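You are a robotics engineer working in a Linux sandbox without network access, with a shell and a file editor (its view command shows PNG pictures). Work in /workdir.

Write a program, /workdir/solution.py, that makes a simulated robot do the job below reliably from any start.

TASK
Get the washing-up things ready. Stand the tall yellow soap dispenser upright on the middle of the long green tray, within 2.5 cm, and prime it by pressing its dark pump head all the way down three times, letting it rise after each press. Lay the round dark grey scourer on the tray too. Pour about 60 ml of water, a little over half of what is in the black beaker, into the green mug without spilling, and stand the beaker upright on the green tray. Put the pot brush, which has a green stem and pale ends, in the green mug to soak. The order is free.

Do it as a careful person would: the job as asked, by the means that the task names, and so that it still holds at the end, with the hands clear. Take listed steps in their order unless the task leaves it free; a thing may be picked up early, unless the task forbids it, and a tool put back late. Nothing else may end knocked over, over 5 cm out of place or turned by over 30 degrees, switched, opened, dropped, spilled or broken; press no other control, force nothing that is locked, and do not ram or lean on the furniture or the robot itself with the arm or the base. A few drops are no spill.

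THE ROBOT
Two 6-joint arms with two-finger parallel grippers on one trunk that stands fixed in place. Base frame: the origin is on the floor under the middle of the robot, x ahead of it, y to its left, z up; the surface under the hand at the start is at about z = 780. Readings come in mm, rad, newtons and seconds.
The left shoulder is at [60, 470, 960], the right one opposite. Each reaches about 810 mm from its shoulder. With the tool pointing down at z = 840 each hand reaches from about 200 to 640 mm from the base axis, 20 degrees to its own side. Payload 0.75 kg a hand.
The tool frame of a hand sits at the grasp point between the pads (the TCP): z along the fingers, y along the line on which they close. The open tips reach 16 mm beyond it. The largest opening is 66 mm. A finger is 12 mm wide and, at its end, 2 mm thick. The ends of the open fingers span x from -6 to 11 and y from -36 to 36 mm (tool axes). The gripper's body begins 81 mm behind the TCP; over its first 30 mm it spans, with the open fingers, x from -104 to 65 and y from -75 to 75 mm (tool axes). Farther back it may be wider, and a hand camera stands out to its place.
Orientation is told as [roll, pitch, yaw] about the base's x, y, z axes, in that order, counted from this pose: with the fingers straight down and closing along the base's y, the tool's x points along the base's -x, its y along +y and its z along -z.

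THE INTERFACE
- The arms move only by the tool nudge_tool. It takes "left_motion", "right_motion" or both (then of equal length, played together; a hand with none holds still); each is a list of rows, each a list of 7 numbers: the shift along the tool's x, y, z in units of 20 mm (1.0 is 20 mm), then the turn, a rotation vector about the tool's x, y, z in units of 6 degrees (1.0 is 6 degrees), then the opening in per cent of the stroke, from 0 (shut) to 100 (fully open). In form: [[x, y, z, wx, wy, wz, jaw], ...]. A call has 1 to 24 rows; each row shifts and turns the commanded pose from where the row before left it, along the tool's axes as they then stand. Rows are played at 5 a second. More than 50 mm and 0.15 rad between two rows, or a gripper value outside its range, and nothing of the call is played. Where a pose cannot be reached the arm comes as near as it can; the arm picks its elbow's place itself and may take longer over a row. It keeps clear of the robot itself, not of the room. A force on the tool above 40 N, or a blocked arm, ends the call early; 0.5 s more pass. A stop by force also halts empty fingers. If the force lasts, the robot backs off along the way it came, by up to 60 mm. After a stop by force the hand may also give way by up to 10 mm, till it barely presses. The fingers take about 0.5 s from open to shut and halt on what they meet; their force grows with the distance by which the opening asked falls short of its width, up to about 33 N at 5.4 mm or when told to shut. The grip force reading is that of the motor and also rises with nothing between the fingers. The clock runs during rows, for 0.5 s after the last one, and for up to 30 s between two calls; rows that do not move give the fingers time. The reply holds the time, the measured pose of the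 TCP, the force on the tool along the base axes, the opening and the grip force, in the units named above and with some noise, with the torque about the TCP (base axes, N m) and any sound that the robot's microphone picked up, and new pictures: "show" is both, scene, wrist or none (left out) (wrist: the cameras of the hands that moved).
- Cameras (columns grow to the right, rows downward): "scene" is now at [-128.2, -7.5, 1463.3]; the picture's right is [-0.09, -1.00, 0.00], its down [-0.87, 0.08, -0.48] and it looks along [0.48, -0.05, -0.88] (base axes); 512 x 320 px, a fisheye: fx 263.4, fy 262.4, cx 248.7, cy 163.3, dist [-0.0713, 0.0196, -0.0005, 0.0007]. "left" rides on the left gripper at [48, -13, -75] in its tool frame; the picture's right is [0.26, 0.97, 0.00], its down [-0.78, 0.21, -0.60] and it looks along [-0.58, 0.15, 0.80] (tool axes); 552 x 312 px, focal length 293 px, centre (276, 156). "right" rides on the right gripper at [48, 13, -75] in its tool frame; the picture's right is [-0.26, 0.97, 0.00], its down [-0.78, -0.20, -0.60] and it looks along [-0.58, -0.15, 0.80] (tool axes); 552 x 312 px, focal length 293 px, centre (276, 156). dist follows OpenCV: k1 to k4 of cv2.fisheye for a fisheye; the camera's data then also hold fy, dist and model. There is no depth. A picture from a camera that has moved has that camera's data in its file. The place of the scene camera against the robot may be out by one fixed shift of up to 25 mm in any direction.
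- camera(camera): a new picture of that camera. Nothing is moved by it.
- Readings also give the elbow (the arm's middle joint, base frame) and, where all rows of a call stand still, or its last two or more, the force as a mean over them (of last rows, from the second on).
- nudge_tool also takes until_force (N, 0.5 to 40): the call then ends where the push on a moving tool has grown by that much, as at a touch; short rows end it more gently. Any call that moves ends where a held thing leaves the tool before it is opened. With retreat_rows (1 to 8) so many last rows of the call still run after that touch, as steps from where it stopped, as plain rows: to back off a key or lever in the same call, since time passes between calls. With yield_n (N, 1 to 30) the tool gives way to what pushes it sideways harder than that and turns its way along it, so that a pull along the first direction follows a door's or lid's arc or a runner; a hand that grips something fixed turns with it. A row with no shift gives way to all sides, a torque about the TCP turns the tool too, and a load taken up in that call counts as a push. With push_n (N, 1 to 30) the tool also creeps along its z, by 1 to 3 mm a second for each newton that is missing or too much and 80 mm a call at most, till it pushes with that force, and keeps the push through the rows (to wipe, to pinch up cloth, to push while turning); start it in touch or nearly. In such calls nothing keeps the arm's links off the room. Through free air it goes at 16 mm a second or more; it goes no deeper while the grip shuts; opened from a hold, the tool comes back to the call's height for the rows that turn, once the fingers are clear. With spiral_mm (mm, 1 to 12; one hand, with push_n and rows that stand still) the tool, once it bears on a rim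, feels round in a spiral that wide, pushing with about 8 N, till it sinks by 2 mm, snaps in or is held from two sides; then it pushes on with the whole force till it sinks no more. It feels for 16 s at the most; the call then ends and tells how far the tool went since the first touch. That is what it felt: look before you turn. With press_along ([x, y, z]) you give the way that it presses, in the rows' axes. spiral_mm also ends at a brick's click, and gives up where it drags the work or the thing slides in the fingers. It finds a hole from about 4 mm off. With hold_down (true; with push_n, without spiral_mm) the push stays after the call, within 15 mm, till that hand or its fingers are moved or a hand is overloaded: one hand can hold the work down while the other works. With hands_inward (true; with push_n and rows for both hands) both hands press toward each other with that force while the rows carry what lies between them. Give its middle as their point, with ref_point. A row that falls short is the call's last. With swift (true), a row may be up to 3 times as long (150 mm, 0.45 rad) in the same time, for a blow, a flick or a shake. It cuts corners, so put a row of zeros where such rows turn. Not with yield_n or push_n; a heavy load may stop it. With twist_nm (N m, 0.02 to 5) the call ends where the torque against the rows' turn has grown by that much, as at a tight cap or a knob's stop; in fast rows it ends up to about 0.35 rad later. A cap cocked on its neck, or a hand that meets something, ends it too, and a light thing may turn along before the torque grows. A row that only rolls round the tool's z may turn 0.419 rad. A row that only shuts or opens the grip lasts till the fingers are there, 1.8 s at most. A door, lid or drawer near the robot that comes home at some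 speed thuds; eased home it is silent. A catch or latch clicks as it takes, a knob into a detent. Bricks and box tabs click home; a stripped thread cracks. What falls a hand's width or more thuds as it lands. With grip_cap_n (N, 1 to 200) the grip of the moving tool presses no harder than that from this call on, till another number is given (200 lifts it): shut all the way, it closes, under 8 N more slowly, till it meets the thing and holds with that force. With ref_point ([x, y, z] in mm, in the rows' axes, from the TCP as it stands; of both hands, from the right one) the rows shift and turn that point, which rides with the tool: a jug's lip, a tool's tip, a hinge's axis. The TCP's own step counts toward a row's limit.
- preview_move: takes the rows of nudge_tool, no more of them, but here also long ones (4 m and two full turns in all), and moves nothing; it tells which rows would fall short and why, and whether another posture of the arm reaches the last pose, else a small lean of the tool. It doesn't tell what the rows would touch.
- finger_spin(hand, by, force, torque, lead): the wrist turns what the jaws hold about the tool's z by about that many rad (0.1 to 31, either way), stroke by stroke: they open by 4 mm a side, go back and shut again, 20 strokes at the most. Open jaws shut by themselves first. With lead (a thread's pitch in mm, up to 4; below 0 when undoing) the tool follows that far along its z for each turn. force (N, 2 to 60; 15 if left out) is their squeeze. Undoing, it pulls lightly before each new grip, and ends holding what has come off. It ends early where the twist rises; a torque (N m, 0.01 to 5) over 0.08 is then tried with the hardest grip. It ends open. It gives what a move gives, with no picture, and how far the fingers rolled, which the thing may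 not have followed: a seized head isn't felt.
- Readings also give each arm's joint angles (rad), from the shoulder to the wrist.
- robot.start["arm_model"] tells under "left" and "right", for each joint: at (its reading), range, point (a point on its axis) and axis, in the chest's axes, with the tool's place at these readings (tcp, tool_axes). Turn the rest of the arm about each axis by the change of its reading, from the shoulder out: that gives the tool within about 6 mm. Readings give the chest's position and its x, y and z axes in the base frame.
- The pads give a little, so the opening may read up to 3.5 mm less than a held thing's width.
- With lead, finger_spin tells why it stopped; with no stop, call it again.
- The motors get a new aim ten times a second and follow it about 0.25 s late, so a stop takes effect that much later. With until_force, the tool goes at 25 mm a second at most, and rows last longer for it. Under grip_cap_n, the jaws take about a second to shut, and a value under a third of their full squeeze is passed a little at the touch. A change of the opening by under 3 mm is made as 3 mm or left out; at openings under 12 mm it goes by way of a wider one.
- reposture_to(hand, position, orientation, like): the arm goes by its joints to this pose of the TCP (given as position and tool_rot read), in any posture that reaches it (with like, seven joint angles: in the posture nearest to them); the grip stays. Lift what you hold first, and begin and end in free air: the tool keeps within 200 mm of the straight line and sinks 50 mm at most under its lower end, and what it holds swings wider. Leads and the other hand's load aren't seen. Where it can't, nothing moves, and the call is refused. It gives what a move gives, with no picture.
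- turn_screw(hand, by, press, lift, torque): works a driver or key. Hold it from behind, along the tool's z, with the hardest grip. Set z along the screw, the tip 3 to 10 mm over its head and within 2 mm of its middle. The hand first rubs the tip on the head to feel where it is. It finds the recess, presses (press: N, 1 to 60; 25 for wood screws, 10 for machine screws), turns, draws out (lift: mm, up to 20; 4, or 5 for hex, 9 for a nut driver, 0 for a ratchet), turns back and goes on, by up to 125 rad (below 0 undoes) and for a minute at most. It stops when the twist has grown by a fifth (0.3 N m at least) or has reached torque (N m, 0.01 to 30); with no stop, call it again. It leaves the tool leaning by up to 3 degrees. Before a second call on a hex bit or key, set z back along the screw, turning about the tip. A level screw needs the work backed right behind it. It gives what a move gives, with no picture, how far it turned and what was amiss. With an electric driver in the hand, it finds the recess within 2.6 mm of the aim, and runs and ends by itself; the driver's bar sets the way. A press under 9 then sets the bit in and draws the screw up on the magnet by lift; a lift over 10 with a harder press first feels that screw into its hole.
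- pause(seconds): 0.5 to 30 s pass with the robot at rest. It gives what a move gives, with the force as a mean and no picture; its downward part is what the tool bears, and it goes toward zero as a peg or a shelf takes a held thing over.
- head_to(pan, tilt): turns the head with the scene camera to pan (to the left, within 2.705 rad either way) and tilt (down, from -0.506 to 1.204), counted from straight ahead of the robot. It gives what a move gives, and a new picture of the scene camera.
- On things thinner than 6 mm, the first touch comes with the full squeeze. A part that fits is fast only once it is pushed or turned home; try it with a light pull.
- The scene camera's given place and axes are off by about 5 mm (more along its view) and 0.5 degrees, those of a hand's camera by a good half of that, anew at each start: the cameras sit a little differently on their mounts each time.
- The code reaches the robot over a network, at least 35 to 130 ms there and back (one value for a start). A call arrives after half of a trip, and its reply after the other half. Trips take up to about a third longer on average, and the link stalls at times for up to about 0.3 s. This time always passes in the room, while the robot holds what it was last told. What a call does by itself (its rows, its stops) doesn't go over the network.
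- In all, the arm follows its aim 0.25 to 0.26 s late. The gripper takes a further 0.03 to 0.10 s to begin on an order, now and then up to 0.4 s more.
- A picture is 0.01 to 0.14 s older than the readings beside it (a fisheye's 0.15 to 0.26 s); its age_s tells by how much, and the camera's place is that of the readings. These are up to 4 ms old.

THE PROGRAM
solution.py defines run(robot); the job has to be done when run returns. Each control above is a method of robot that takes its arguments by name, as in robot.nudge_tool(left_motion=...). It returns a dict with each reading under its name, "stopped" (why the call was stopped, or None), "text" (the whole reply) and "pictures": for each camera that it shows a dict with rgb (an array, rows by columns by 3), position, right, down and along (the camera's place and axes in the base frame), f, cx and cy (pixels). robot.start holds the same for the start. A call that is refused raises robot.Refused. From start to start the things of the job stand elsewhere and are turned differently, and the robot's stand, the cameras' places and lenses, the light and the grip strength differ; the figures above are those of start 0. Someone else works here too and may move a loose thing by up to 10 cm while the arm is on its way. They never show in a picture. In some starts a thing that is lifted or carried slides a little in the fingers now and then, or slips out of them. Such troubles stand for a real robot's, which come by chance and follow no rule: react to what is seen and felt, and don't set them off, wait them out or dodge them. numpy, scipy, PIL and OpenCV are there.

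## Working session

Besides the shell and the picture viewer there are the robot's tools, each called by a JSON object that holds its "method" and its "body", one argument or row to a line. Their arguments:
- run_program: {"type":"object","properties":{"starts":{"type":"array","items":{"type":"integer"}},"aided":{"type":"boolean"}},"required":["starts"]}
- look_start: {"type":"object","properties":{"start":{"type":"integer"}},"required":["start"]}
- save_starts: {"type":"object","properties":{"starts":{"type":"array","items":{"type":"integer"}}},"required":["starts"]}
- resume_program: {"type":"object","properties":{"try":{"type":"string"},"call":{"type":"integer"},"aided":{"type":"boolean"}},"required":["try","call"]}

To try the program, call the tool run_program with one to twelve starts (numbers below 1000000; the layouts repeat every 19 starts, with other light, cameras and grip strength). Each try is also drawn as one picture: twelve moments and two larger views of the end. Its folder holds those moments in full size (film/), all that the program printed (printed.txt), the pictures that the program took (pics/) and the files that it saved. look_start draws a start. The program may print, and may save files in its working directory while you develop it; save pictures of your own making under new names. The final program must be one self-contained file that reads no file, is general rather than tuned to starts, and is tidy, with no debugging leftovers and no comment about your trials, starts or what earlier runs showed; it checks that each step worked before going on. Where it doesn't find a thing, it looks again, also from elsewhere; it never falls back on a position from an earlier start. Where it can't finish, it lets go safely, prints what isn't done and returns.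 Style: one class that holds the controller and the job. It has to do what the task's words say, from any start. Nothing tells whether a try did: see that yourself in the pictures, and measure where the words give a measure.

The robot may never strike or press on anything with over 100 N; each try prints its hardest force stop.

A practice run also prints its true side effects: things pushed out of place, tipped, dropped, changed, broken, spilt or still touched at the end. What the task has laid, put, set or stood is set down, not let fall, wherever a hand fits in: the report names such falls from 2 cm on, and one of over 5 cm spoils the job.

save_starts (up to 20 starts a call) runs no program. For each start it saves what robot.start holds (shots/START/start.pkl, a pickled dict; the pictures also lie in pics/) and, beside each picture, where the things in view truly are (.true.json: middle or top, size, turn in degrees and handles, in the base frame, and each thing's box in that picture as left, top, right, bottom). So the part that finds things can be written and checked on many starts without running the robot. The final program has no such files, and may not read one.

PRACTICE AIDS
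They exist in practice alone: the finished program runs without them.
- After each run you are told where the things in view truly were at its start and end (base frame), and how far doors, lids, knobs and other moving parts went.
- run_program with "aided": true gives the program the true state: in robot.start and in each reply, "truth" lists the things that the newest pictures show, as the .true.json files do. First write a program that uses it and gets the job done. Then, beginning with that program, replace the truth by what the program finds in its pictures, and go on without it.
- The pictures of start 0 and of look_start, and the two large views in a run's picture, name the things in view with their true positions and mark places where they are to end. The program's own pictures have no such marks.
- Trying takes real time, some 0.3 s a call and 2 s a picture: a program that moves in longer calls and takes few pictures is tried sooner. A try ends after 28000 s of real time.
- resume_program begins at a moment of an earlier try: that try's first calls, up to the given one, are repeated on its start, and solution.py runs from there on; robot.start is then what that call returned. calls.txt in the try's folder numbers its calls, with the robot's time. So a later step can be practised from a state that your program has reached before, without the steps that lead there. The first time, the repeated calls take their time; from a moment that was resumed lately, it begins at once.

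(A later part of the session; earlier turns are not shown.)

```bash
cd /workdir; cat src/p4_see.py
```

```text
    # Seeing

    def table_top(self):
        return TABLE + self.state[SLOT["table"]][0]

    def stance(self, name, state=None):
        """The pose of a thing's foot."""
        state, thing = self.state if state is None else state, self.things[name]
        if thing.hand:
            return self.tool(thing.hand) @ thing.grip
        x, y, yaw = state[SLOT[name]]
        return shift(x, y, TABLE + state[SLOT["table"]][0] + thing.lift) @ turn(Z, yaw)

    def forget(self, key, spread):
        """Untie a part of the state from the rest, with a new doubt."""
        slot = SLOT[key]
        self.doubt[slot, :] = self.doubt[:, slot] = 0
        self.doubt[slot, slot] = np.diag(np.square(spread))

    def camera_pose(self, view, state):
        pose = view.given @ from_vector(state[..., SLOT[view.camera]] + state[..., SLOT["picture"]])
        if view.camera == "scene":
            return pose
        return self.misreading(view.camera, view.joints, state[..., SLOT[view.camera + " joints"]]) @ pose

    def camera_slopes(self, view, state):
        """How the camera shifts and turns, in its own axes, with each part of the state."""
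        moved = self.camera_pose(view, state + 1e-4 * np.eye(len(state)))
        return to_vector(np.linalg.inv(self.camera_pose(view, state)) @ moved).T / 1e-4

    def take(self, camera):
        """A new picture, with the likelihood of each colour at each pixel."""
        picture = self.robot.camera(camera=camera)["pictures"][camera]
        given = shift(picture["position"])
        left, _, right = np.linalg.svd(np.column_stack([picture["right"], picture["down"], picture["along"]]))
        given[:3, :3] = left @ right
        view = SimpleNamespace(camera=camera, given=given, rgb=picture["rgb"].astype(np.float32),
                               focal=np.array([picture["f"], picture.get("fy", picture["f"])]),
                               centre=np.array([picture["cx"], picture["cy"]]) - 0.5, fisheye=picture.get("dist"),
                               joints=None if camera == "scene" else self.joints(camera))
        red, green, blue = np.moveaxis(np.log(cv2.GaussianBlur(view.rgb, (0, 0), 0.6) + 8), -1, 0)
        view.shades = np.dstack([red - green, 2.25 * green - blue - 1.25 * red, (red + green + blue) / 3])
        self.cover(view, self.state)
        eye = self.camera_pose(view, self.state)
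        steep = unit(place_of(eye) - self.cells)[:, Z] > 0.42
        bare, depth = project(view, eye, self.cells[steep & (self.relief < 1)])
        bare = bare[(depth > 0) & (pick(view.owner, bare) < 0) & (pick(view.depth, bare) > 0)]
        if len(bare) > 40 or camera not in self.wood:
            self.wood[camera] = np.median(pick(view.shades, bare), 0) if len(bare) else self.wood["scene"]
        odds = {colour: sum(weight / np.prod(spread) * np.exp(-0.5 * np.sum(
            ((view.shades - self.wood[camera] - middle) / spread) ** 2, -1)) for weight, middle, spread in mixture)
            for colour, mixture in COLOURS.items()}
        view.colours = {colour: np.float32(odds[colour] / sum(
            (odds[rival] for rival in {colour, "wood", "green", "other"}), 1e-30)) for colour in odds}
        return view

    def sight_fingers(self, hand):
        """Find where a hand's camera sits on its mount, from where it shows the open fingertips."""
        view, tool, mirror = self.take(hand), self.read_pose(hand), np.array([1, SIDE[hand], 1])
        starts, ends = FINGER_EDGES[:, :-1, None], FINGER_EDGES[:, 1:, None]
        points = starts + np.linspace(0.15, 0.85, 6)[:, None] * (ends - starts)
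        outward = unit(np.cross(ends - starts, starts - EYE))
        seat = np.zeros(3)
        for step, counts, gap in ((1, (6, 6, 13), 1.2), (0.25, (6, 6, 8), 0.5)):
            seats = seat + step * np.array(list(itertools.product(*[range(-count, count + 1) for count in counts])))
            inner, outer = (pick(view.shades[..., 2], project(view, view.given @ shift(seats), transform(
                tool, mirror * (points + side * outward).reshape(-1, 3)))[0]) for side in (-gap, gap))
            contrast = np.clip(outer - inner, -0.2, 0.4).mean(1)
            seat = np.average(seats, 0, np.maximum(contrast - contrast.max() + 0.04, 0))
        if contrast.max() > 0.25:
            self.state[SLOT[hand]][:3] = seat
            self.forget(hand, [0.7, 0.7, 1] + DOUBT[hand][3:])

    def cover(self, view, state):
        """Paint which thing or arm is expected in front at each pixel, and how far away."""
        camera, patches = self.camera_pose(view, state), []
        for name, thing in self.things.items():
            for piece in PARTS[name] if thing.found and not thing.doubtful else []:
                points = transform(self.stance(name, state), piece.points)
                pixels, depth = project(view, camera, points)
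                if depth.min() > 10:
                    patches.append((1e4 if name == "tray" else depth.mean(), list(PARTS).index(name),
                                    cv2.convexHull(np.float32(pixels))))
        circle = np.column_stack([np.cos(np.arange(12) * np.pi / 6), np.sin(np.arange(12) * np.pi / 6)])
        for hand in set(HANDS) - {view.camera}:
            centres, radii = self.balls(hand, self.joints(hand))
            for pixel, depth, radius in zip(*project(view, camera, centres), radii):
                if depth > 2 * radius:
                    patches.append((depth, len(PARTS), pixel + circle * (radius + 14) * view.focal / depth))
        for outline in FINGER_OUTLINES if view.camera in HANDS else []:
            patches.append((0, len(PARTS), outline * [SIDE[view.camera], 1] * view.focal + view.centre))
        view.depth = np.full(view.rgb.shape[:2], 2e4, np.float32)
        view.owner = np.full(view.rgb.shape[:2], -1, np.float32)
        for depth, number, outline in sorted(patches, key=lambda patch: -patch[0]):
            outline = np.int32(np.clip(outline.reshape(-1, 2), -5000, 5000).round())
            for image, value in ((view.depth, depth), (view.owner, number)):
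                cv2.fillConvexPoly(image, outline, float(value))
                cv2.polylines(image, [outline], True, float(value), 3 if depth else 12)
        view.depth[:2] = view.depth[-2:] = view.depth[:, :2] = view.depth[:, -2:] = 0

    def in_sight(self, view, name, pixels, depth):
        """Whether points of a thing can show; the mug does not show against the tray, which has its colour."""
        front, owner, names = pick(view.depth, pixels), pick(view.owner, pixels), list(PARTS)
        visible = (depth > 20) & (front > 0) & ((owner == names.index(name)) | (front > depth))
        return visible & (owner != names.index("tray")) if name == "mug" else visible

    def outline(self, view, camera, name, stance, use, count):
        """About count points on a thing's outline: a list of (colour, points, normals, middle)."""
        hulls = [(piece, hull_of(camera, transform(stance, piece.points))) for piece in PARTS[name]]
        hulls = [(piece, corners) for piece, corners in hulls if corners is not None]
        chosen = [(piece, corners) for piece, corners in hulls if use in piece.use]
        length = sum(np.linalg.norm(np.diff(unit(corners - place_of(camera)), axis=0), axis=1).sum()
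                     for _, corners in chosen)
        found = []
        for piece, corners in chosen:
            points, normals = rim_points(camera, corners, max(min(length, 1.8) / count, 1.5 / view.focal[0]))
            free = np.ones(len(points), bool)
            for other, other_corners in hulls:
                if other is not piece and (use != "turn" or other.use != use):
                    free &= ~within(camera, other_corners, points)
            if free.any():
                found.append((piece.colour, points[free], normals[free], transform(stance, piece.points).mean(0)))
        return found

    def match(self, view, cameras, name, stance, offsets=np.zeros(3), use="find"):
        """How well a thing fits the picture, for several cameras or offsets: (contrast, share in sight)."""
        camera = cameras.reshape(-1, 4, 4)[0]
        total = seen = np.zeros(np.broadcast_shapes(cameras.shape[:-2], offsets.shape[:-1]))
        count = 0
        for colour, points, normals, middle in self.outline(view, camera, name, stance, use, 44):
            if colour is None:
                continue
            gap = np.maximum(2.5, 1.3 * np.linalg.norm(points - place_of(camera), axis=1) / view.focal[0])[:, None]
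            room = np.sum((points - middle) * normals, 1, keepdims=True)
            inward = np.minimum(np.where(np.arange(len(points))[:, None] % 2, gap, 3 * gap), 0.8 * room)
            outward = np.where(np.arange(len(points))[:, None] % 2, 1.2 * gap, 3 * gap)
            inner, depth = project(view, cameras, points - inward * normals + offsets[..., None, :])
            outer, _ = project(view, cameras, points + outward * normals + offsets[..., None, :])
            visible = self.in_sight(view, name, inner, depth) & self.in_sight(view, name, outer, depth)
            contrast = pick(view.colours[colour], inner) - pick(view.colours[colour], outer)
            total, seen, count = total + np.sum(contrast * visible, -1), seen + visible.sum(-1), count + len(points)
        count = np.clip(count, 1, 50)
        return total / np.maximum(seen, 0.35 * count), np.minimum(seen / count, 1)

    def search(self, view, camera, name, stance, reach, step, turns=(0,)):
        """The best fit of a thing near a stance: (contrast, share in sight, stance)."""
        ticks = np.arange(-(reach // step), reach // step + 1) * step
        offsets = np.array([(x, y, 0) for x in ticks for y in ticks], float)
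        best = (-1, 0, stance)
        for angle in turns:
            turned = stance @ turn(Z, angle)
            contrast, share = self.match(view, camera, name, turned, offsets)
            index = np.argmax(contrast - 0.03 * np.linalg.norm(offsets, axis=1) / reach)
            if contrast[index] > best[0]:
                best = (contrast[index], share[index], shift(offsets[index]) @ turned)
        return best

    def hunt(self, view, camera, name, middles, reach):
        """The best fit of a thing anywhere near some points."""
        sweep = {"tray": 180, "fallen brush": 360}.get(name, 0)
        coarse, fine = (np.arange(0, sweep, 15) * DEG, np.arange(-9, 10, 3) * DEG) if sweep else ((0,), (0,))
        starts = [shift(x, y, self.table_top()) @ turn(Z, self.state[SLOT[name]][2]) for x, y in middles]
        fits = [self.search(view, camera, name, start, reach, 14 if name == "tray" else 7, coarse) for start in starts]
        fits = [self.search(view, camera, name, fit[2], 12, 3, fine) for fit in sorted(fits, key=lambda fit: -fit[0])[:3]]
        return max(fits, key=lambda fit: fit[0])

    def align(self, view):
        """A state near the estimate in which the known things roughly fit the picture."""
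        slopes = self.camera_slopes(view, self.state)
        spread = slopes @ self.doubt @ slopes.T
        if np.sqrt(np.trace(spread[3:, 3:])) < 1.2 * DEG:
            return self.state.copy()
        root, camera = np.linalg.cholesky(spread), self.camera_pose(view, self.state)
        best = np.zeros((1, 6))
        for count, scatter in ((5000, 1.15), (1500, 0.4), (1000, 0.2), (700, 0.1), (500, 0.05)):
            tries = np.vstack([best, self.random.choice(best, count) + scatter * self.random.normal(size=(count, 6))])
            cameras = camera @ from_vector(tries @ root.T)
            score = -0.012 * np.sum(tries ** 2, 1)
            for name in self.known():
                contrast, share = self.match(view, cameras, name, self.stance(name))
                score += contrast * np.sqrt(share)
            best = tries[np.argsort(-score)[:count // 100]]
        return self.state + self.doubt @ slopes.T @ np.linalg.solve(spread, root @ best[0])

    def standing(self):
        return [name for name, thing in self.things.items() if thing.found and not thing.hand]

    def known(self):
        return [name for name in self.standing() if not self.things[name].doubtful]

    def rename(self, name, shape):
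        """Note that a thing now has another shape."""
        self.things[shape] = self.things.pop(name)
        return shape

    def settle(self, name, stance, spread):
        """Note that a thing now stands about there."""
        thing = self.things[name]
        yaw = np.arctan2(stance[Y, X], stance[X, X])
        thing.votes = 0.25 * np.cos(TURNS - yaw) ** 9 * thing.found
        thing.found, thing.doubtful, thing.hand, thing.lift = True, False, None, 0.0
        for base in {"tray": (), "brush": ("tray", "mug")}.get(name, ("tray",)):
            if self.things[base].found and self.rests_on(base, place_of(stance), 0):
                thing.lift = FLOOR
        self.state[SLOT[name]] = *place_of(stance)[:2], yaw
        self.forget(name, [spread, spread, TURN_DOUBT])

    def rests_on(self, base, point, margin):
        if base == "tray":
            return beyond_rim(self.stance(base), point[None])[0] < -margin
        return np.linalg.norm((point - place_of(self.stance(base)))[:2]) < INSIDE[base][0] - margin

    def track(self, view, camera, name):
        """The stance in which a picture shows a thing, where it is expected or round about; else None."""
        expected = self.stance(name)
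        if self.match(view, camera, name, expected)[1] < 0.25:
            return None
        contrast, _, stance = self.search(view, camera, name, expected, 7.5, 1.5)
        if contrast < 0.75 and unit(place_of(camera) - place_of(expected))[Z] > 0.35:
            better, share, elsewhere = self.hunt(view, camera, name, [place_of(expected)[:2]], 120)
            if better > max(contrast + 0.2, 0.9 * SURE[name]) and share > 0.4:
                self.settle(name, elsewhere, 20)
                return elsewhere
        return stance if contrast > 0.6 * SURE[name] - 0.05 else None

    def discover(self, view, camera, name):
        """Search the whole table for a thing, a lost brush in either shape: (its shape, its stance or None)."""
        lost = self.things[name].found
        if lost and view.camera == "scene":
            return name, None
        middles = list(itertools.product(*[np.arange(low + 85, high, 175) for low, high in WORK_AREA]))
        (contrast, share, stance), shape = max(((self.hunt(view, camera, shape, middles, 91), shape) for shape in (
            BRUSHES if lost and name in BRUSHES else [name])), key=lambda choice: choice[0][0])
        if contrast < SURE[shape] or share < 0.5:
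            return name, None
        self.settle(self.rename(name, shape), stance, 40)
        return shape, stance

    def watch_grip(self, view, name):
        """Note it if a picture shows that a held thing has slid down or swung in the fingers."""
        thing, camera = self.things[name], self.camera_pose(view, self.state)
        tool, swings = self.tool(thing.hand), np.arange(-18, 19, 3) * DEG
        offsets = np.array(list(itertools.product(range(-6, 7, 3), range(-6, 7, 3), range(-48, 4, 3))))
        contrast, share = np.stack([self.match(view, camera, name, tool @ turn(Y, swing) @ thing.grip, offsets)
                                    for swing in swings], 1)
        fit = contrast * np.sqrt(share) - 0.1 * np.abs(swings)[:, None] + 0.0005 * offsets[:, Z]
        swing, offset = np.unravel_index(fit.argmax(), fit.shape)
        if fit.max() > max(fit[len(swings) // 2, offsets[:, Z] > -4].max() + 0.12, 0.4):
            thing.grip = np.linalg.inv(tool) @ shift(0, 0, offsets[offset, Z]) @ tool @ turn(Y, swings[swing]) @ thing.grip

    def vote_on_turn(self, view, guess, name):
        """Weigh how a thing is turned, by its handle, nozzle or long side."""
        thing, camera, slot = self.things[name], self.camera_pose(view, guess), SLOT[name].stop - 1
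        foot = shift(place_of(self.stance(name, guess)))
        weight = min(1, 300 / np.linalg.norm(place_of(foot) - place_of(camera)))
        fits = np.array([self.match(view, camera, name, foot @ turn(Z, angle), use="turn") for angle in TURNS])
        thing.votes += weight * (fits[:, 0] - 0.15) * np.sqrt(fits[:, 1])
        best = TURNS[thing.votes.argmax()]
        agreement = np.cos(best - guess[slot])
        if name in ("mug", "dispenser") or (agreement if name == "fallen brush" else abs(agreement)) < 0.95:
            self.state[slot] = guess[slot] = best
            self.doubt[slot, :] = self.doubt[:, slot] = 0
            self.doubt[slot, slot] = TURN_DOUBT ** 2

    def find_edges(self, view, colour, pixels, normals, reach):
        """How far along the normals the picture's edges lie, and how clear they are (0 to 1)."""
        offsets = np.arange(-reach - 1.5, reach + 1.6, 0.5)
        shades = profile(view.shades, pixels, normals, offsets) * [1.5, 0.9, 0.6]
        strength = np.linalg.norm(shades[:, 6:] - shades[:, :-6], axis=2)
        if colour:
            likeness = profile(view.colours[colour], pixels, normals, offsets)
            strength *= 0.5 + np.clip(likeness[:, :-6] - likeness[:, 6:], -0.3, 1)
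        offsets = offsets[3:-3]
        best = np.argmax(strength * np.exp(-0.5 * (offsets / reach) ** 2), 1)
        across = profile(view.rgb, pixels + normals * offsets[best, None], normals, np.arange(-2.5, 2.6, 0.5))
        inner, outer = across[:, :2].mean(1, keepdims=True), across[:, -2:].mean(1, keepdims=True)
        blend = np.clip(np.sum((across - outer) * (inner - outer), 2) / (np.sum((inner - outer) ** 2, 2) + 1), 0, 1)
        return offsets[best] + blend.sum(1) / 2 - 2.57, np.clip(strength[np.arange(len(best)), best] / 0.25, 0, 1)

    def edge_equations(self, view, guess, name, slopes, reach):
        """What a thing's edges say about the state: (slopes, misses, weights), in pixels."""
        camera, stance = self.camera_pose(view, guess), self.stance(name, guess)
        equations = []
        for colour, points, normals, _ in self.outline(view, camera, name, stance, "fit", 160):
            pixels, depth = project(view, camera, points)
            nudged = [project(view, camera, points + 0.1 * way)[0] - pixels
                      for way in (*np.eye(3), np.cross(normals, unit(points - place_of(camera))), normals)]
            across = unit(nudged[3][:, ::-1] * [1, -1])
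            across *= np.sign(np.sum(across * nudged[4], 1, keepdims=True))
            visible = np.all([self.in_sight(view, name, pixels + side * across, depth) for side in (-3, 3)], 0)
            if not visible.any():
                continue
            pull = np.column_stack([np.sum(step * across, 1) / 0.1 for step in nudged[:3]])
            rows = -np.hstack([pull @ camera[:3, :3], np.cross(points - place_of(camera), pull) @ camera[:3, :3]]) @ slopes
            rows[:, SLOT["table"]] = pull[:, 2:]
            rows[:, SLOT[name]][:, :2] = pull[:, :2]
            if name in ("tray", *BRUSHES):
                rows[:, SLOT[name]][:, 2] = np.cross(points - place_of(stance), pull)[:, Z]
            misses, clarity = self.find_edges(view, colour, pixels, across, reach)
            weights = clarity ** 2 / (0.45 ** 2 + (0.35 * view.focal[0] / depth) ** 2)
            equations.append((rows[visible], misses[visible], weights[visible]))
        if not equations:
            return np.zeros((0, len(guess))), np.zeros(0), np.zeros(0)
        rows, misses, weights = (np.concatenate(column) for column in zip(*equations))
        return rows, misses, weights * min(0.35, 16 / len(rows))

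    def fit_outlines(self, view, guess, names):
        """Update the filter from the edges of these things."""
        prior = np.linalg.inv(self.doubt)
        for reach in (4, 3, 2, 2) if view.camera == "scene" else (8, 6, 4, 3, 2):
            slopes = self.camera_slopes(view, guess)
            rows, misses, weights = (np.concatenate(column) for column in zip(
                *[self.edge_equations(view, guess, name, slopes, reach) for name in names]))
            step = np.zeros(len(guess))
            for _ in range(4):
                trusted = rows.T * weights / (1 + ((misses - rows @ step) / (0.4 * reach)) ** 2)
                knowledge = prior + trusted @ rows
                step = np.linalg.solve(knowledge, trusted @ misses + prior @ (self.state - guess))
            guess = guess + step
        self.state, self.doubt = guess, np.linalg.inv(knowledge)

    def carve(self, view):
        """Lower the relief of the clutter wherever the picture shows wood or a known thing beyond it."""
        pixels, depth = project(view, self.camera_pose(view, self.state), self.cells + RELIEF_LEVELS[:, None, None] * [0, 0, 1])
        owner, front = pick(view.owner, pixels), pick(view.depth, pixels)
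        wood = pick(cv2.blur(view.colours["wood"], (3, 3)), pixels) > 0.5
        open_view = (depth > 30) & (front > depth)
        self.clear |= open_view & np.where(owner < 0, wood, owner < len(PARTS))
        self.blocked |= open_view & (owner < 0) & ~wood
        solid = np.cumprod(self.blocked & ~self.clear, 0)
        self.relief = solid.sum(0) * RELIEF_LEVELS[1]
        self.room = None

    def look(self, camera):
        """Take a picture and learn from it; the view's "seen" names the things that it showed."""
        self.state[SLOT["picture"]] = 0
        self.forget("picture", np.multiply(DOUBT["picture"], 0.3 if camera == "scene" else 1))
        drift = np.zeros(len(self.state))
        if camera in HANDS:
            arm = self.arms[camera]
            drift[SLOT[camera + " joints"]] = 0.15 * DEG * min(1, np.linalg.norm(self.joints(camera) - arm.seen_from))
            arm.seen_from = self.joints(camera)
        for name in self.things:
            drift[SLOT[name]] = 0.3, 0.3, 0.1 * DEG
        self.doubt += np.diag(drift ** 2)
        view = self.take(camera)
        guess, view.seen = self.align(view), []
        known = self.known()
        for name in known + [name for name, thing in self.things.items() if name not in known and not thing.hand]:
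            self.cover(view, guess)
            eye = self.camera_pose(view, guess)
            name, stance = (name, self.track(view, eye, name)) if name in known else self.discover(view, eye, name)
            if stance is not None:
                view.seen.append(name)
                guess[SLOT[name]] = *place_of(stance)[:2], self.state[SLOT[name]][2]
                if any("turn" in piece.use for piece in PARTS[name]):
                    self.vote_on_turn(view, guess, name)
        if view.seen:
            self.cover(view, guess)
            self.fit_outlines(view, guess, view.seen)
            self.cover(view, self.state)
            self.carve(view)
        for hand in HANDS:
            if self.held_by(hand) and hand != camera:
                self.watch_grip(view, self.held_by(hand))
        return view

    def water_in(self, view, vessel):
        """The ml of water that a picture shows in a vessel, or None if the water's edge is not clear."""
        camera = np.linalg.inv(self.stance(vessel)) @ self.camera_pose(view, self.state)
        eye, rim = place_of(camera), HEIGHT[vessel]
        angles = np.arctan2(-eye[Y], -eye[X]) + np.linspace(-1, 1, 31)
        ring = np.column_stack([np.cos(angles), np.sin(angles), 0 * angles])
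        shade = view.shades @ np.float32(WATER_SHADE[vessel])
        levels, steps = np.arange(FLOOR, rim - 10, 0.25), []
        for level in levels:
            points = ring * inner_radius(vessel, level) + [0, 0, level]
            pixels, depth = project(view, camera, points)
            through = points + (eye - points) * (rim - level) / (eye[Z] - level)
            visible = self.in_sight(view, vessel, pixels, depth) & (np.hypot(*through.T[:2]) < INSIDE[vessel][1] - 3)
            across = profile(shade, pixels, unit(project(view, camera, points + ring)[0] - pixels), np.array([-1, 1]))
            steps.append(np.clip(across[:, 0] - across[:, 1], -0.2, 0.8)[visible].sum() / max(visible.sum(), 15))
        steps = np.array(steps)
        peak = (steps > 0.7 * steps.max()) & (np.abs(levels - levels[steps.argmax()]) < 6)
        if steps.max() < 0.1:
            return None
        return volume(vessel, np.average(levels[peak], weights=steps[peak] - 0.7 * steps.max()))
```

```bash
cd /workdir; cat src/p5_move.py src/p6_plan.py
```

```text
    # Moving

    def joints(self, hand):
        """The joint angles as they read."""
        return np.delete(self.readings[hand + "_joint angles"], 2)

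    def joint_errors(self, hand):
        return self.state[SLOT[hand + " joints"]]

    def pose_at(self, hand, joints):
        """Where the tool truly is when the joints read so."""
        return forward(hand, joints + self.joint_errors(hand))

    def misreading(self, hand, joints, errors):
        """What takes a pose on the hand from where it reads to where it is."""
        return forward(hand, joints + errors) @ np.linalg.inv(forward(hand, joints))

    def read_pose(self, hand):
        roll, pitch, yaw = self.readings[hand + "_tool_rot"]
        return shift(self.readings[hand + "_position"]) @ turn(Z, yaw) @ turn(Y, pitch) @ turn(X, roll) @ turn(Y, np.pi)

    def tool(self, hand):
        return self.misreading(hand, self.joints(hand), self.joint_errors(hand)) @ self.read_pose(hand)

    def solve(self, hand, poses):
        """The joint readings that truly bring the tool to these poses; NaN where none do."""
        joints = inverse(hand, poses) - self.joint_errors(hand)
        joints[~np.all((joints > JOINT_LOW + 0.04) & (joints < JOINT_HIGH - 0.04), -1)] = np.nan
        return joints

    def follow(self, hand, poses):
        """The joint path from where the arm is through poses."""
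        path = self.solve(hand, poses)
        if not np.all(np.abs(np.diff([self.joints(hand), *path], axis=0)) < 1.6):
            raise Setback(f"the {hand} hand cannot reach its goal")
        return path

    def commands_for(self, hand, start, path):
        """The commands under which the soft joints follow a path."""
        arm, commands = self.arms[hand], []
        reaches = np.linalg.norm((place_of(forward(hand, path)) - SHOULDER[hand])[:, :2], axis=1)
        for before, joints, reach in zip([start, *path], path, reaches):
            arm.sliding = np.clip(arm.sliding + (joints - before) / (0.2 * DEG), -1, 1)
            command = (joints + arm.trim[0] - reach * SAG_BY_REACH
                       + arm.sliding * (arm.trim[1] + FRICTION + reach * FRICTION_BY_REACH))
            commands.append(np.clip(command, JOINT_LOW + 0.01, JOINT_HIGH - 0.01))
        return np.array(commands)

    def by_turns(self, hand, path):
        """The path with shoulder and elbow taking turns wherever a stretched arm is drawn in.

        The force reading includes the joints' friction, and that of both at once would stop the arm.
        """
        stretched = (80 if self.held_by(hand) == "dispenser" or self.arms[hand].stopped else 45) * DEG
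        shoulder, elbow = 0.4 * DEG * np.eye(6)[1:3]
        rows = [self.joints(hand)]
        for joints in path:
            step = (joints - rows[-1]) / DEG
            if joints[2] < stretched and step[1] < -0.1 and step[2] > -0.3:
                lifted = np.where(elbow, rows[-1] - elbow, joints)
                rows.extend(np.repeat([rows[-1] - elbow, lifted - shoulder, lifted], 2, 0))
            rows.append(joints)
        return np.array(rows[1:])

    def send(self, hand, commands, **options):
        """Play joint commands, one a row; tell whether all were played."""
        arm = self.arms[hand]
        limit = 3 if options.get("swift") else 1
        poses = [forward(hand, arm.command)]
        for start, end in zip([arm.command, *commands], commands):
            step = to_vector(np.linalg.inv(poses[-1]) @ forward(hand, end))
            count = int(max(np.linalg.norm(step[:3]) / 46, np.linalg.norm(step[3:]) / 0.14) / limit) + 1
            poses.extend(forward(hand, np.linspace(start, end, count + 1)[1:]))
        steps = to_vector(np.linalg.inv(poses[:-1]) @ np.array(poses[1:])) / np.repeat([20, 6 * DEG], 3)
        rows = np.column_stack([steps, np.full(len(steps), arm.jaw)]).tolist()
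        for first in range(0, len(rows), 24):
            self.readings = self.robot.nudge_tool(**{hand + "_motion": rows[first:first + 24]}, **options)
            arm.stopped = bool(self.readings["stopped"])
            if arm.stopped or any("out of reach" in key for key in self.readings):
                arm.command, arm.sliding = self.joints(hand), np.zeros(6)
                return False
        arm.command = commands[-1]
        return True

    def glide(self, hand, path, pace, free=True):
        """Follow a joint path at pace (mm a row), easing in and out; in free air, learn from the miss."""
        path = refine(np.vstack([self.joints(hand), path]), 0.02)
        poses = forward(hand, path)
        steps = to_vector(np.linalg.inv(poses[:-1]) @ poses[1:])
        effort = np.max([np.linalg.norm(steps[:, :3], axis=1) / pace,
                         np.linalg.norm(steps[:, 3:], axis=1) / (0.04 + 0.002 * pace),
                         np.abs(np.diff(path, axis=0)).max(1) / 0.13], 0)
        rows = np.r_[0, np.cumsum(effort + 1e-6)]
        marks = np.linspace(0, rows[-1], int(rows[-1] / (9 if self.held_by(hand) else 19)) + 2)
        for start, end in zip(marks, marks[1:]):
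            count = int(end - start) + (3 if end - start > 2 else 2)
            speeds = np.minimum(np.minimum(np.arange(count), np.arange(count)[::-1]) + 0.7, 3)
            progress = start + (end - start) * np.cumsum(speeds) / speeds.sum()
            piece = np.column_stack([np.interp(progress, rows, angles) for angles in path.T])
            played = self.send(hand, self.commands_for(hand, self.joints(hand), self.by_turns(hand, piece)))
            self.check_hold(hand)
            if not played:
                return False
        if free:
            arm, miss = self.arms[hand], path[-1] - self.joints(hand)
            miss = np.clip(miss, -1.5 * DEG, 1.5 * DEG)
            arm.trim = np.clip(arm.trim + [0.6 * miss, 0.25 * miss * arm.sliding], *TRIM_RANGE)
        return True

    def miss(self, hand, pose):
        return np.linalg.norm(place_of(self.tool(hand) - pose))

    def move_to(self, hand, pose, pace, free=False):
        """Move straight to a pose; a stop on the way gets one more go."""
        if not any(self.glide(hand, self.follow(hand, between(self.tool(hand), pose)), pace, free) for _ in range(2)):
            raise Setback(f"the {hand} hand is held up")

    def home_in(self, hand, pose, within):
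        """In free air, go on correcting till the tool is that near to a pose."""
        for _ in range(4):
            if self.miss(hand, pose) < within:
                return
            self.move_to(hand, pose, 10, free=True)
        if self.miss(hand, pose) > 3 * within:
            raise Setback(f"the {hand} hand does not get to its goal")

    def sink(self, hand, step, reach):
        """Lower the aim step by step; after each, yield how far the tool has sunk, lags, and just went."""
        start, aim, sunk = self.tool(hand), self.joints(hand), 0.0
        for depth in np.arange(step, reach, step):
            path = self.follow(hand, shift(0, 0, [-depth]) @ start)
            if not self.send(hand, self.commands_for(hand, aim, path)):
                return
            aim, before, sunk = path[-1], sunk, place_of(start - self.tool(hand))[Z]
            yield sunk, depth - sunk, sunk - before

    def set_jaw(self, hand, width):
        """Open or shut the fingers to a width, and tell the width that they come to."""
        arm = self.arms[hand]
        arm.jaw = float(np.clip(100 * width / OPENING, 0, 100))
        self.send(hand, np.tile(arm.command, (3, 1)))
        return self.readings[hand + "_width"]

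    def rest_joints(self, hand):
        return self.solve(hand, aimed([290, 470 * SIDE[hand], TABLE + 400], 0, np.pi / 2))

    def wake(self, hand):
        """Bring an arm to its resting pose, from where its commands are counted."""
        joints = self.rest_joints(hand)
        pose = forward(hand, joints)
        self.readings = self.robot.reposture_to(hand=hand, position=place_of(pose).tolist(), orientation=[0.0] * 3,
                                                like=np.insert(joints, 2, 0).tolist())
        self.arms[hand].command = joints

    # Planning

    def layout(self):
        """The stance of each thing that stands somewhere known."""
        return {name: self.stance(name) for name in self.standing()}

    def held_by(self, hand):
        return next((name for name, thing in self.things.items() if thing.hand == hand), None)

    def clutter_gap(self, points):
        """How far points are from whatever else the pictures have shown on the table."""
        if self.room is None:
            relief = self.relief.reshape(len(RELIEF_GRID[X]), -1, 1)
            self.room = ndimage.distance_transform_edt(np.arange(1, 40) * RELIEF_STEP >= relief) * RELIEF_STEP
        cells = (points - [RELIEF_GRID[X][0], RELIEF_GRID[Y][0], TABLE]) / RELIEF_STEP
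        inside = np.clip(cells, 0, np.subtract(self.room.shape, 1))
        nearest = tuple(np.moveaxis(inside.round().astype(int), -1, 0))
        return self.room[nearest] + RELIEF_STEP * np.linalg.norm(cells - inside, axis=-1)

    def crowding(self, centres, reaches, layout):
        """The cost of balls (..., count, 3) that come near the things of a layout."""
        cost = np.zeros(centres.shape[:-2])
        for name, stance in layout.items():
            x, y, z = np.moveaxis(transform(np.linalg.inv(stance), centres), -1, 0)
            gaps = [np.hypot(np.maximum(np.hypot(x - middle, y) - radius, 0), z - np.clip(z, bottom, top))
                    for middle, radius, bottom, top in COLUMNS[name]]
            if name == "tray":
                gaps = [np.hypot(beyond_rim(stance, centres), np.maximum(z - HEIGHT[name], 0)) + 5]
            cost += nearness((np.min(gaps, 0) - reaches).min(-1)) * (0.4 if name == "tray" else 1)
        return cost

    def risk(self, hand, joints, layout, slack=0.0, load=False):
        """The cost of postures by how near the arm, and with load what it holds, comes to anything."""
        centres, radii = self.balls(hand, joints, load)
        reaches = radii * np.where(np.arange(len(radii)) < len(HAND_BALLS) + 9, 1.4, 1) + 4 + slack
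        floor = centres[..., Z] - self.table_top() - 1.25 * radii - slack
        clutter = (self.clutter_gap(centres) - reaches).min(-1)
        others, other_radii = (part[::3] for part in self.balls(OTHER[hand], self.joints(OTHER[hand])))
        apart = np.linalg.norm(centres[..., ::3, None, :] - others, axis=-1) - other_radii - radii[::3, None] - 90
        return (self.crowding(centres, reaches, layout) + excess(-floor.min(-1), 0, 3) + excess(-clutter, -5, 12)
                + nearness(apart.min((-2, -1))))

    def rate(self, hand, poses, layout):
        """Rate options that are each a run of tool poses (hold, option, step); failures bring in some chance."""
        joints = self.solve(hand, poses)
        possible = ~np.isnan(joints).any((2, 3))
        runs, cost = joints[possible], np.full(possible.shape, np.inf)
        if len(runs):
            jumps = excess(np.abs(np.diff(runs, axis=1)).max(-1), 0.6, 0.3).sum(1)
            cost[possible] = (self.risk(hand, runs, layout) + strain(runs)).max(1) + jumps
        cost += 0.5 * self.failures[self.task] * self.random.random(cost.shape)
        return SimpleNamespace(cost=cost, joints=np.nan_to_num(joints), poses=poses)

    def stops_at(self, hand, name, holds, point, layout, azimuths=None):
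        """Ways to have a thing stand at a point in the hand: lifted, standing, and with the hand drawn back."""
        azimuths = bearing(hand, point) + AZIMUTHS if azimuths is None else azimuths
        poses = shift(point) @ turn(Z, azimuths) @ holds[:, None]
        in_mug = name in BRUSHES and np.linalg.norm(point - place_of(layout["mug"])) < 25
        runs = np.stack([shift(0, 0, HEIGHT["mug"] + 35 if in_mug else HOVER_HEIGHT) @ poses, poses,
                         poses @ shift(0, 0, -STAND_OFF)], 2)
        stops = self.rate(hand, runs, {other: layout[other] for other in layout
                                       if other != name and not (in_mug and other == "mug")})
        stops.cost += 0.3 * (1 - np.cos(azimuths - bearing(hand, point)))
        return stops

    def stops_to_pour(self, hand, holds, layout):
        """Ways to wait beside the mug, low if there is room, and to tip the beaker forward or to one side."""
        mug, others = place_of(layout["mug"]), {name: layout[name] for name in layout if name != "beaker"}
        azimuths, sides, heights = (grid.ravel() for grid in np.meshgrid(
            bearing(hand, mug) + AZIMUTHS, POUR_SIDES, [CARRY_HEIGHT, HEIGHT["mug"]]))
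        headings = (azimuths + sides)[:, None]
        beakers = np.concatenate([beside(mug, headings, np.column_stack([heights, 0 * heights + HEIGHT["mug"]])),
                                  pouring(mug, headings, np.array([38, 55, 73]) * DEG, POUR_GAP)], 1)
        stops = self.rate(hand, beakers @ turn(Z, -sides)[:, None] @ holds[:, None, None], others)
        stops.cost += (self.crowding(transform(beakers[:, 0], np.array([[0, 0, 20], [0, 0, 70]])), 36, others)
                       + (sides / (60 * DEG)) ** 2 + 1.5 * (heights > CARRY_HEIGHT)
                       + excess(-stops.joints[:, :, 2:, 2].min(2), -55 * DEG, 10 * DEG))
        stops.headings, stops.sides = azimuths + sides, sides
        return stops

    def choose(self, chain, joints=None):
        """The best first of some stops that follow each other with one hold: (cost, hold, option)."""
        def change(before, after):
            return 0.4 * (before[..., 3] - after[..., 3]) ** 2

        cost = chain[-1].cost
        for stops, later in zip(chain[-2::-1], chain[::-1]):
            cost = stops.cost + (change(stops.joints[:, :, None, 0], later.joints[:, None, :, 0]) + cost[:, None]).min(2)
        if joints is not None:
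            cost = cost + change(joints, chain[0].joints[:, :, 0])
        return cost.min(), *np.unravel_index(cost.argmin(), cost.shape)

    def plan_move(self, name, goal, layout, pour, hands=HANDS):
        """The best hand and grasp to bring a thing to a goal, by way of the mug if it is to be poured."""
        plans = []
        for hand in hands:
            holds, stance = holds_on(name), layout[name]
            yaw = np.arctan2(stance[Y, X], stance[X, X])
            azimuths = {"brush": np.array([yaw, yaw + np.pi]), "fallen brush": np.array([yaw])}.get(name)
            chain = [self.stops_at(hand, name, LYING @ holds if name == "fallen brush" else holds, place_of(stance),
                                   layout, azimuths),
                     self.stops_at(hand, name, holds, goal, layout)]
            if pour and np.isfinite(self.choose(chain)[0]):
                chain.insert(1, self.stops_to_pour(hand, holds, layout))
            cost, hold, option = self.choose(chain)
            plans.append(SimpleNamespace(cost=cost, name=name, hand=hand, pour=pour, origin=place_of(stance),
                                         grasp=chain[0].poses[hold, option, 1], ready=chain[0].joints[hold, option, 2]))
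        return min(plans, key=lambda plan: plan.cost)

    def plan_press(self, layout, hands=HANDS):
        """The best hand and pose to set shut fingertips on the pump head."""
        stance, plans = layout["dispenser"], []
        head = transform(stance, np.array([[3, 0, HEIGHT["dispenser"]]]))[0]
        dips = np.arange(15, 61, 9)[:, None] * DEG
        for hand in hands:
            azimuths = bearing(hand, head) + AZIMUTHS
            poses = aimed(head, azimuths, dips) @ shift(-TIP)
            stops = self.rate(hand, shift(0, 0, [35, -30]) @ poses[:, :, None],
                              {name: layout[name] for name in layout if name != "dispenser"})
            over_nozzle = np.maximum(-np.cos(azimuths - np.arctan2(stance[Y, X], stance[X, X])), 0)
            stops.cost += excess(-dips, -40 * DEG, 20 * DEG) * (1 + over_nozzle)
            cost, dip, option = self.choose([stops])
            plans.append(SimpleNamespace(cost=cost, hand=hand, ready=stops.joints[dip, option, 0], origin=place_of(stance),
                                         touch=poses[dip, option]))
        return min(plans, key=lambda plan: plan.cost)

    def has_room(self, name, layout, spots, radius):
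        """Whether the table is bare within a radius of each spot."""
        others = {other: layout[other] for other in layout if other not in (name, "tray")}
        return ((self.crowding(spots[:, None] + [0, 0, 10], radius - 10, others) < 0.4)
                & (self.clutter_gap(spots) > radius) & (beyond_rim(layout["tray"], spots) > radius))

    def free_spots(self, name, layout):
        """Points on the table where a thing can stand with room around it."""
        spots = np.array([(x, y, self.table_top()) for x in range(300, 561, 50) for y in range(-300, 301, 50)])
        roomy = self.has_room(name, layout, spots, 60)
        if not roomy.any():
            raise Setback(f"there is no room for the {name}")
        return spots[roomy]

    def viewpoint(self, hand, point, distance):
        """The best posture from which the hand's camera sees a point between the fingertips: (cost, joints)."""
        eye = EYE * [1, SIDE[hand], 1]
        ray = unit([0, 0, TIP[Z]] - eye)
        stretch, drop, swing = (grid.ravel() for grid in np.meshgrid(
            [1, 1.2, 1.45, 1.75], np.arange(-8, 33, 8) * DEG, np.arange(-45, 46, 15) * DEG))
        poses = (aimed(point, bearing(hand, point) + swing, VIEW_DIP - drop + np.arctan2(-ray[X], ray[Z]))
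                 @ shift(-eye - distance * stretch[:, None] * ray))
        layout = self.layout()
        stops = self.rate(hand, poses[None, :, None], layout)
        sight = point + np.linspace(0.1, 1, 14)[:, None] * (transform(poses, eye[None]) - point)
        hiding = {name: stance for name, stance in layout.items()
                  if name != "tray" and np.linalg.norm((place_of(stance) - point)[:2]) > 30}
        centres, radii = self.balls(OTHER[hand], self.joints(OTHER[hand]), load=True)
        past_arm = (np.linalg.norm(sight[:, :, None] - centres, axis=-1) - radii).min((1, 2))
        stops.cost += (np.minimum(self.crowding(sight, 15, hiding), 5) + np.minimum(excess(-past_arm, -45, 15), 9)
                       + 2 * (stretch - 1) + (drop / (13 * DEG)) ** 2 + (swing / (50 * DEG)) ** 2)
        cost, _, option = self.choose([stops], self.joints(hand))
        return cost, stops.joints[0, option, 0]

    def route(self, hand, goal):
        """The safest short joint path to a goal, by a net of waypoints; what is held stays low and upright."""
        ends, name = np.array([self.joints(hand), goal]), self.held_by(hand)
        first, last = self.pose_at(hand, ends)
        shares = np.r_[np.zeros(11), np.ones(11), self.random.uniform(0.1, 0.9, 40 if name else 24)]
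        offsets = np.column_stack([self.random.normal(0, 55, (len(shares), 2)), self.random.uniform(0, 240, len(shares))])
        offsets[:4] = offsets[11:15] = np.outer([35, 75, 125, 190], [0, 0, 1])
        poses = shift(place_of(first) + shares[:, None] * place_of(last - first) + offsets)
        if name:
            poses[np.r_[4:7, 15:18, 38:62], Z, 3] = self.table_top() + CARRY_HEIGHT + self.hold_of(hand)[Z, 3]
        swing = to_vector(last @ np.linalg.inv(first))[3:]
        poses[:, :3, :3] = Rotation.from_rotvec(shares[:, None] * swing).as_matrix() @ first[:3, :3]
        nodes = np.vstack([ends, self.rest_joints(hand), self.solve(hand, poses)])
        nodes = nodes[~np.isnan(nodes).any(1)]
        starts, stops = np.triu_indices(len(nodes), 1)
        places = place_of(forward(hand, nodes))
        lengths = np.maximum(np.linalg.norm(places[stops] - places[starts], axis=1),
                             150 * np.abs(nodes[stops] - nodes[starts]).max(1))
        counts = (lengths / 28).astype(int) + 1
        edge = np.repeat(np.arange(len(counts)), counts)
        along = (np.arange(len(edge)) - np.repeat(np.cumsum(counts) - counts, counts) + 0.5) / counts[edge]
        samples = nodes[starts[edge]] + along[:, None] * (nodes[stops] - nodes[starts])[edge]
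        cost = 0.3 + self.risk(hand, samples, self.layout(), slack=10, load=True) + 0.3 * strain(samples)
        if name:
            stances = self.pose_at(hand, samples) @ self.things[name].grip
            cost += 0.8 * np.clip((stances[:, Z, 3] - self.table_top() - HOVER_HEIGHT) / 30, 0, 1)
            if name != "brush":
                cost += excess(np.arccos(np.minimum(stances[:, Z, Z], 1)), 3 * DEG, 4 * DEG)
        net = np.zeros((len(nodes), len(nodes)))
        net[starts, stops] = 0.1 + np.bincount(edge, cost) * lengths / counts / 100
        before = csgraph.dijkstra(net, directed=False, indices=1, return_predecessors=True)[1]
        order = [0]
        while order[-1] != 1:
            order.append(before[order[-1]])
        return nodes[order[1:]]

    def goal_of(self, name, layout, side):
        """Where a thing's foot belongs; side (+1, -1) tells at which end of the tray the beaker stands."""
        if name in BRUSHES:
            return place_of(layout["mug"]) + [0, 0, FLOOR]
        along = layout["tray"][:3, X] * np.sign(layout["tray"][Y, X])
        return place_of(layout["tray"]) + [0, 0, FLOOR] + along * side * TRAY_END * {"beaker": 1, "scourer": -1}.get(name, 0)

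    def plan_order(self, todo, layout, side, known):
        """The cost of moving all these things in the best order, and the plan for the first of them."""
        if todo and todo not in known:
            ways = []
            for name in sorted(todo):
                if name not in BRUSHES or not self.must_pour() or "beaker" not in todo:
                    goal = self.goal_of(name, layout, side)
                    plan = self.plan_move(name, goal, layout, name == "beaker" and self.must_pour())
                    later = self.plan_order(todo - {name}, {**layout, name: shift(goal)}, side, known)[0]
                    ways.append((min(plan.cost, 2 * HOPELESS) + later + 0.01 * len(todo) * min(plan.cost, 99), plan))
            known[todo] = min(ways, key=lambda way: way[0])
        return known.get(todo, (0, None))

    def plan_relay(self, name, goal, layout, pour):
        """A spot from which a thing can go on to a goal that is too far for one move: (plan, spot)."""
        spots = self.free_spots(name, layout)
        spots = spots[np.argsort(np.linalg.norm(spots[:, :2] - [430, 0], axis=1))[:14]]
        ways = [(self.plan_move(name, spot, layout, pour and early),
                 self.plan_move(name, goal, {**layout, name: shift(spot)}, pour and not early), spot)
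                for spot in spots for early in {pour, False}]
        ways = [way for way in ways if max(way[0].cost, way[1].cost) < HOPELESS]
        if not ways:
            raise Setback(f"there is no way to move the {name}")
        return min(ways, key=lambda way: way[0].cost + way[1].cost)[::2]
```

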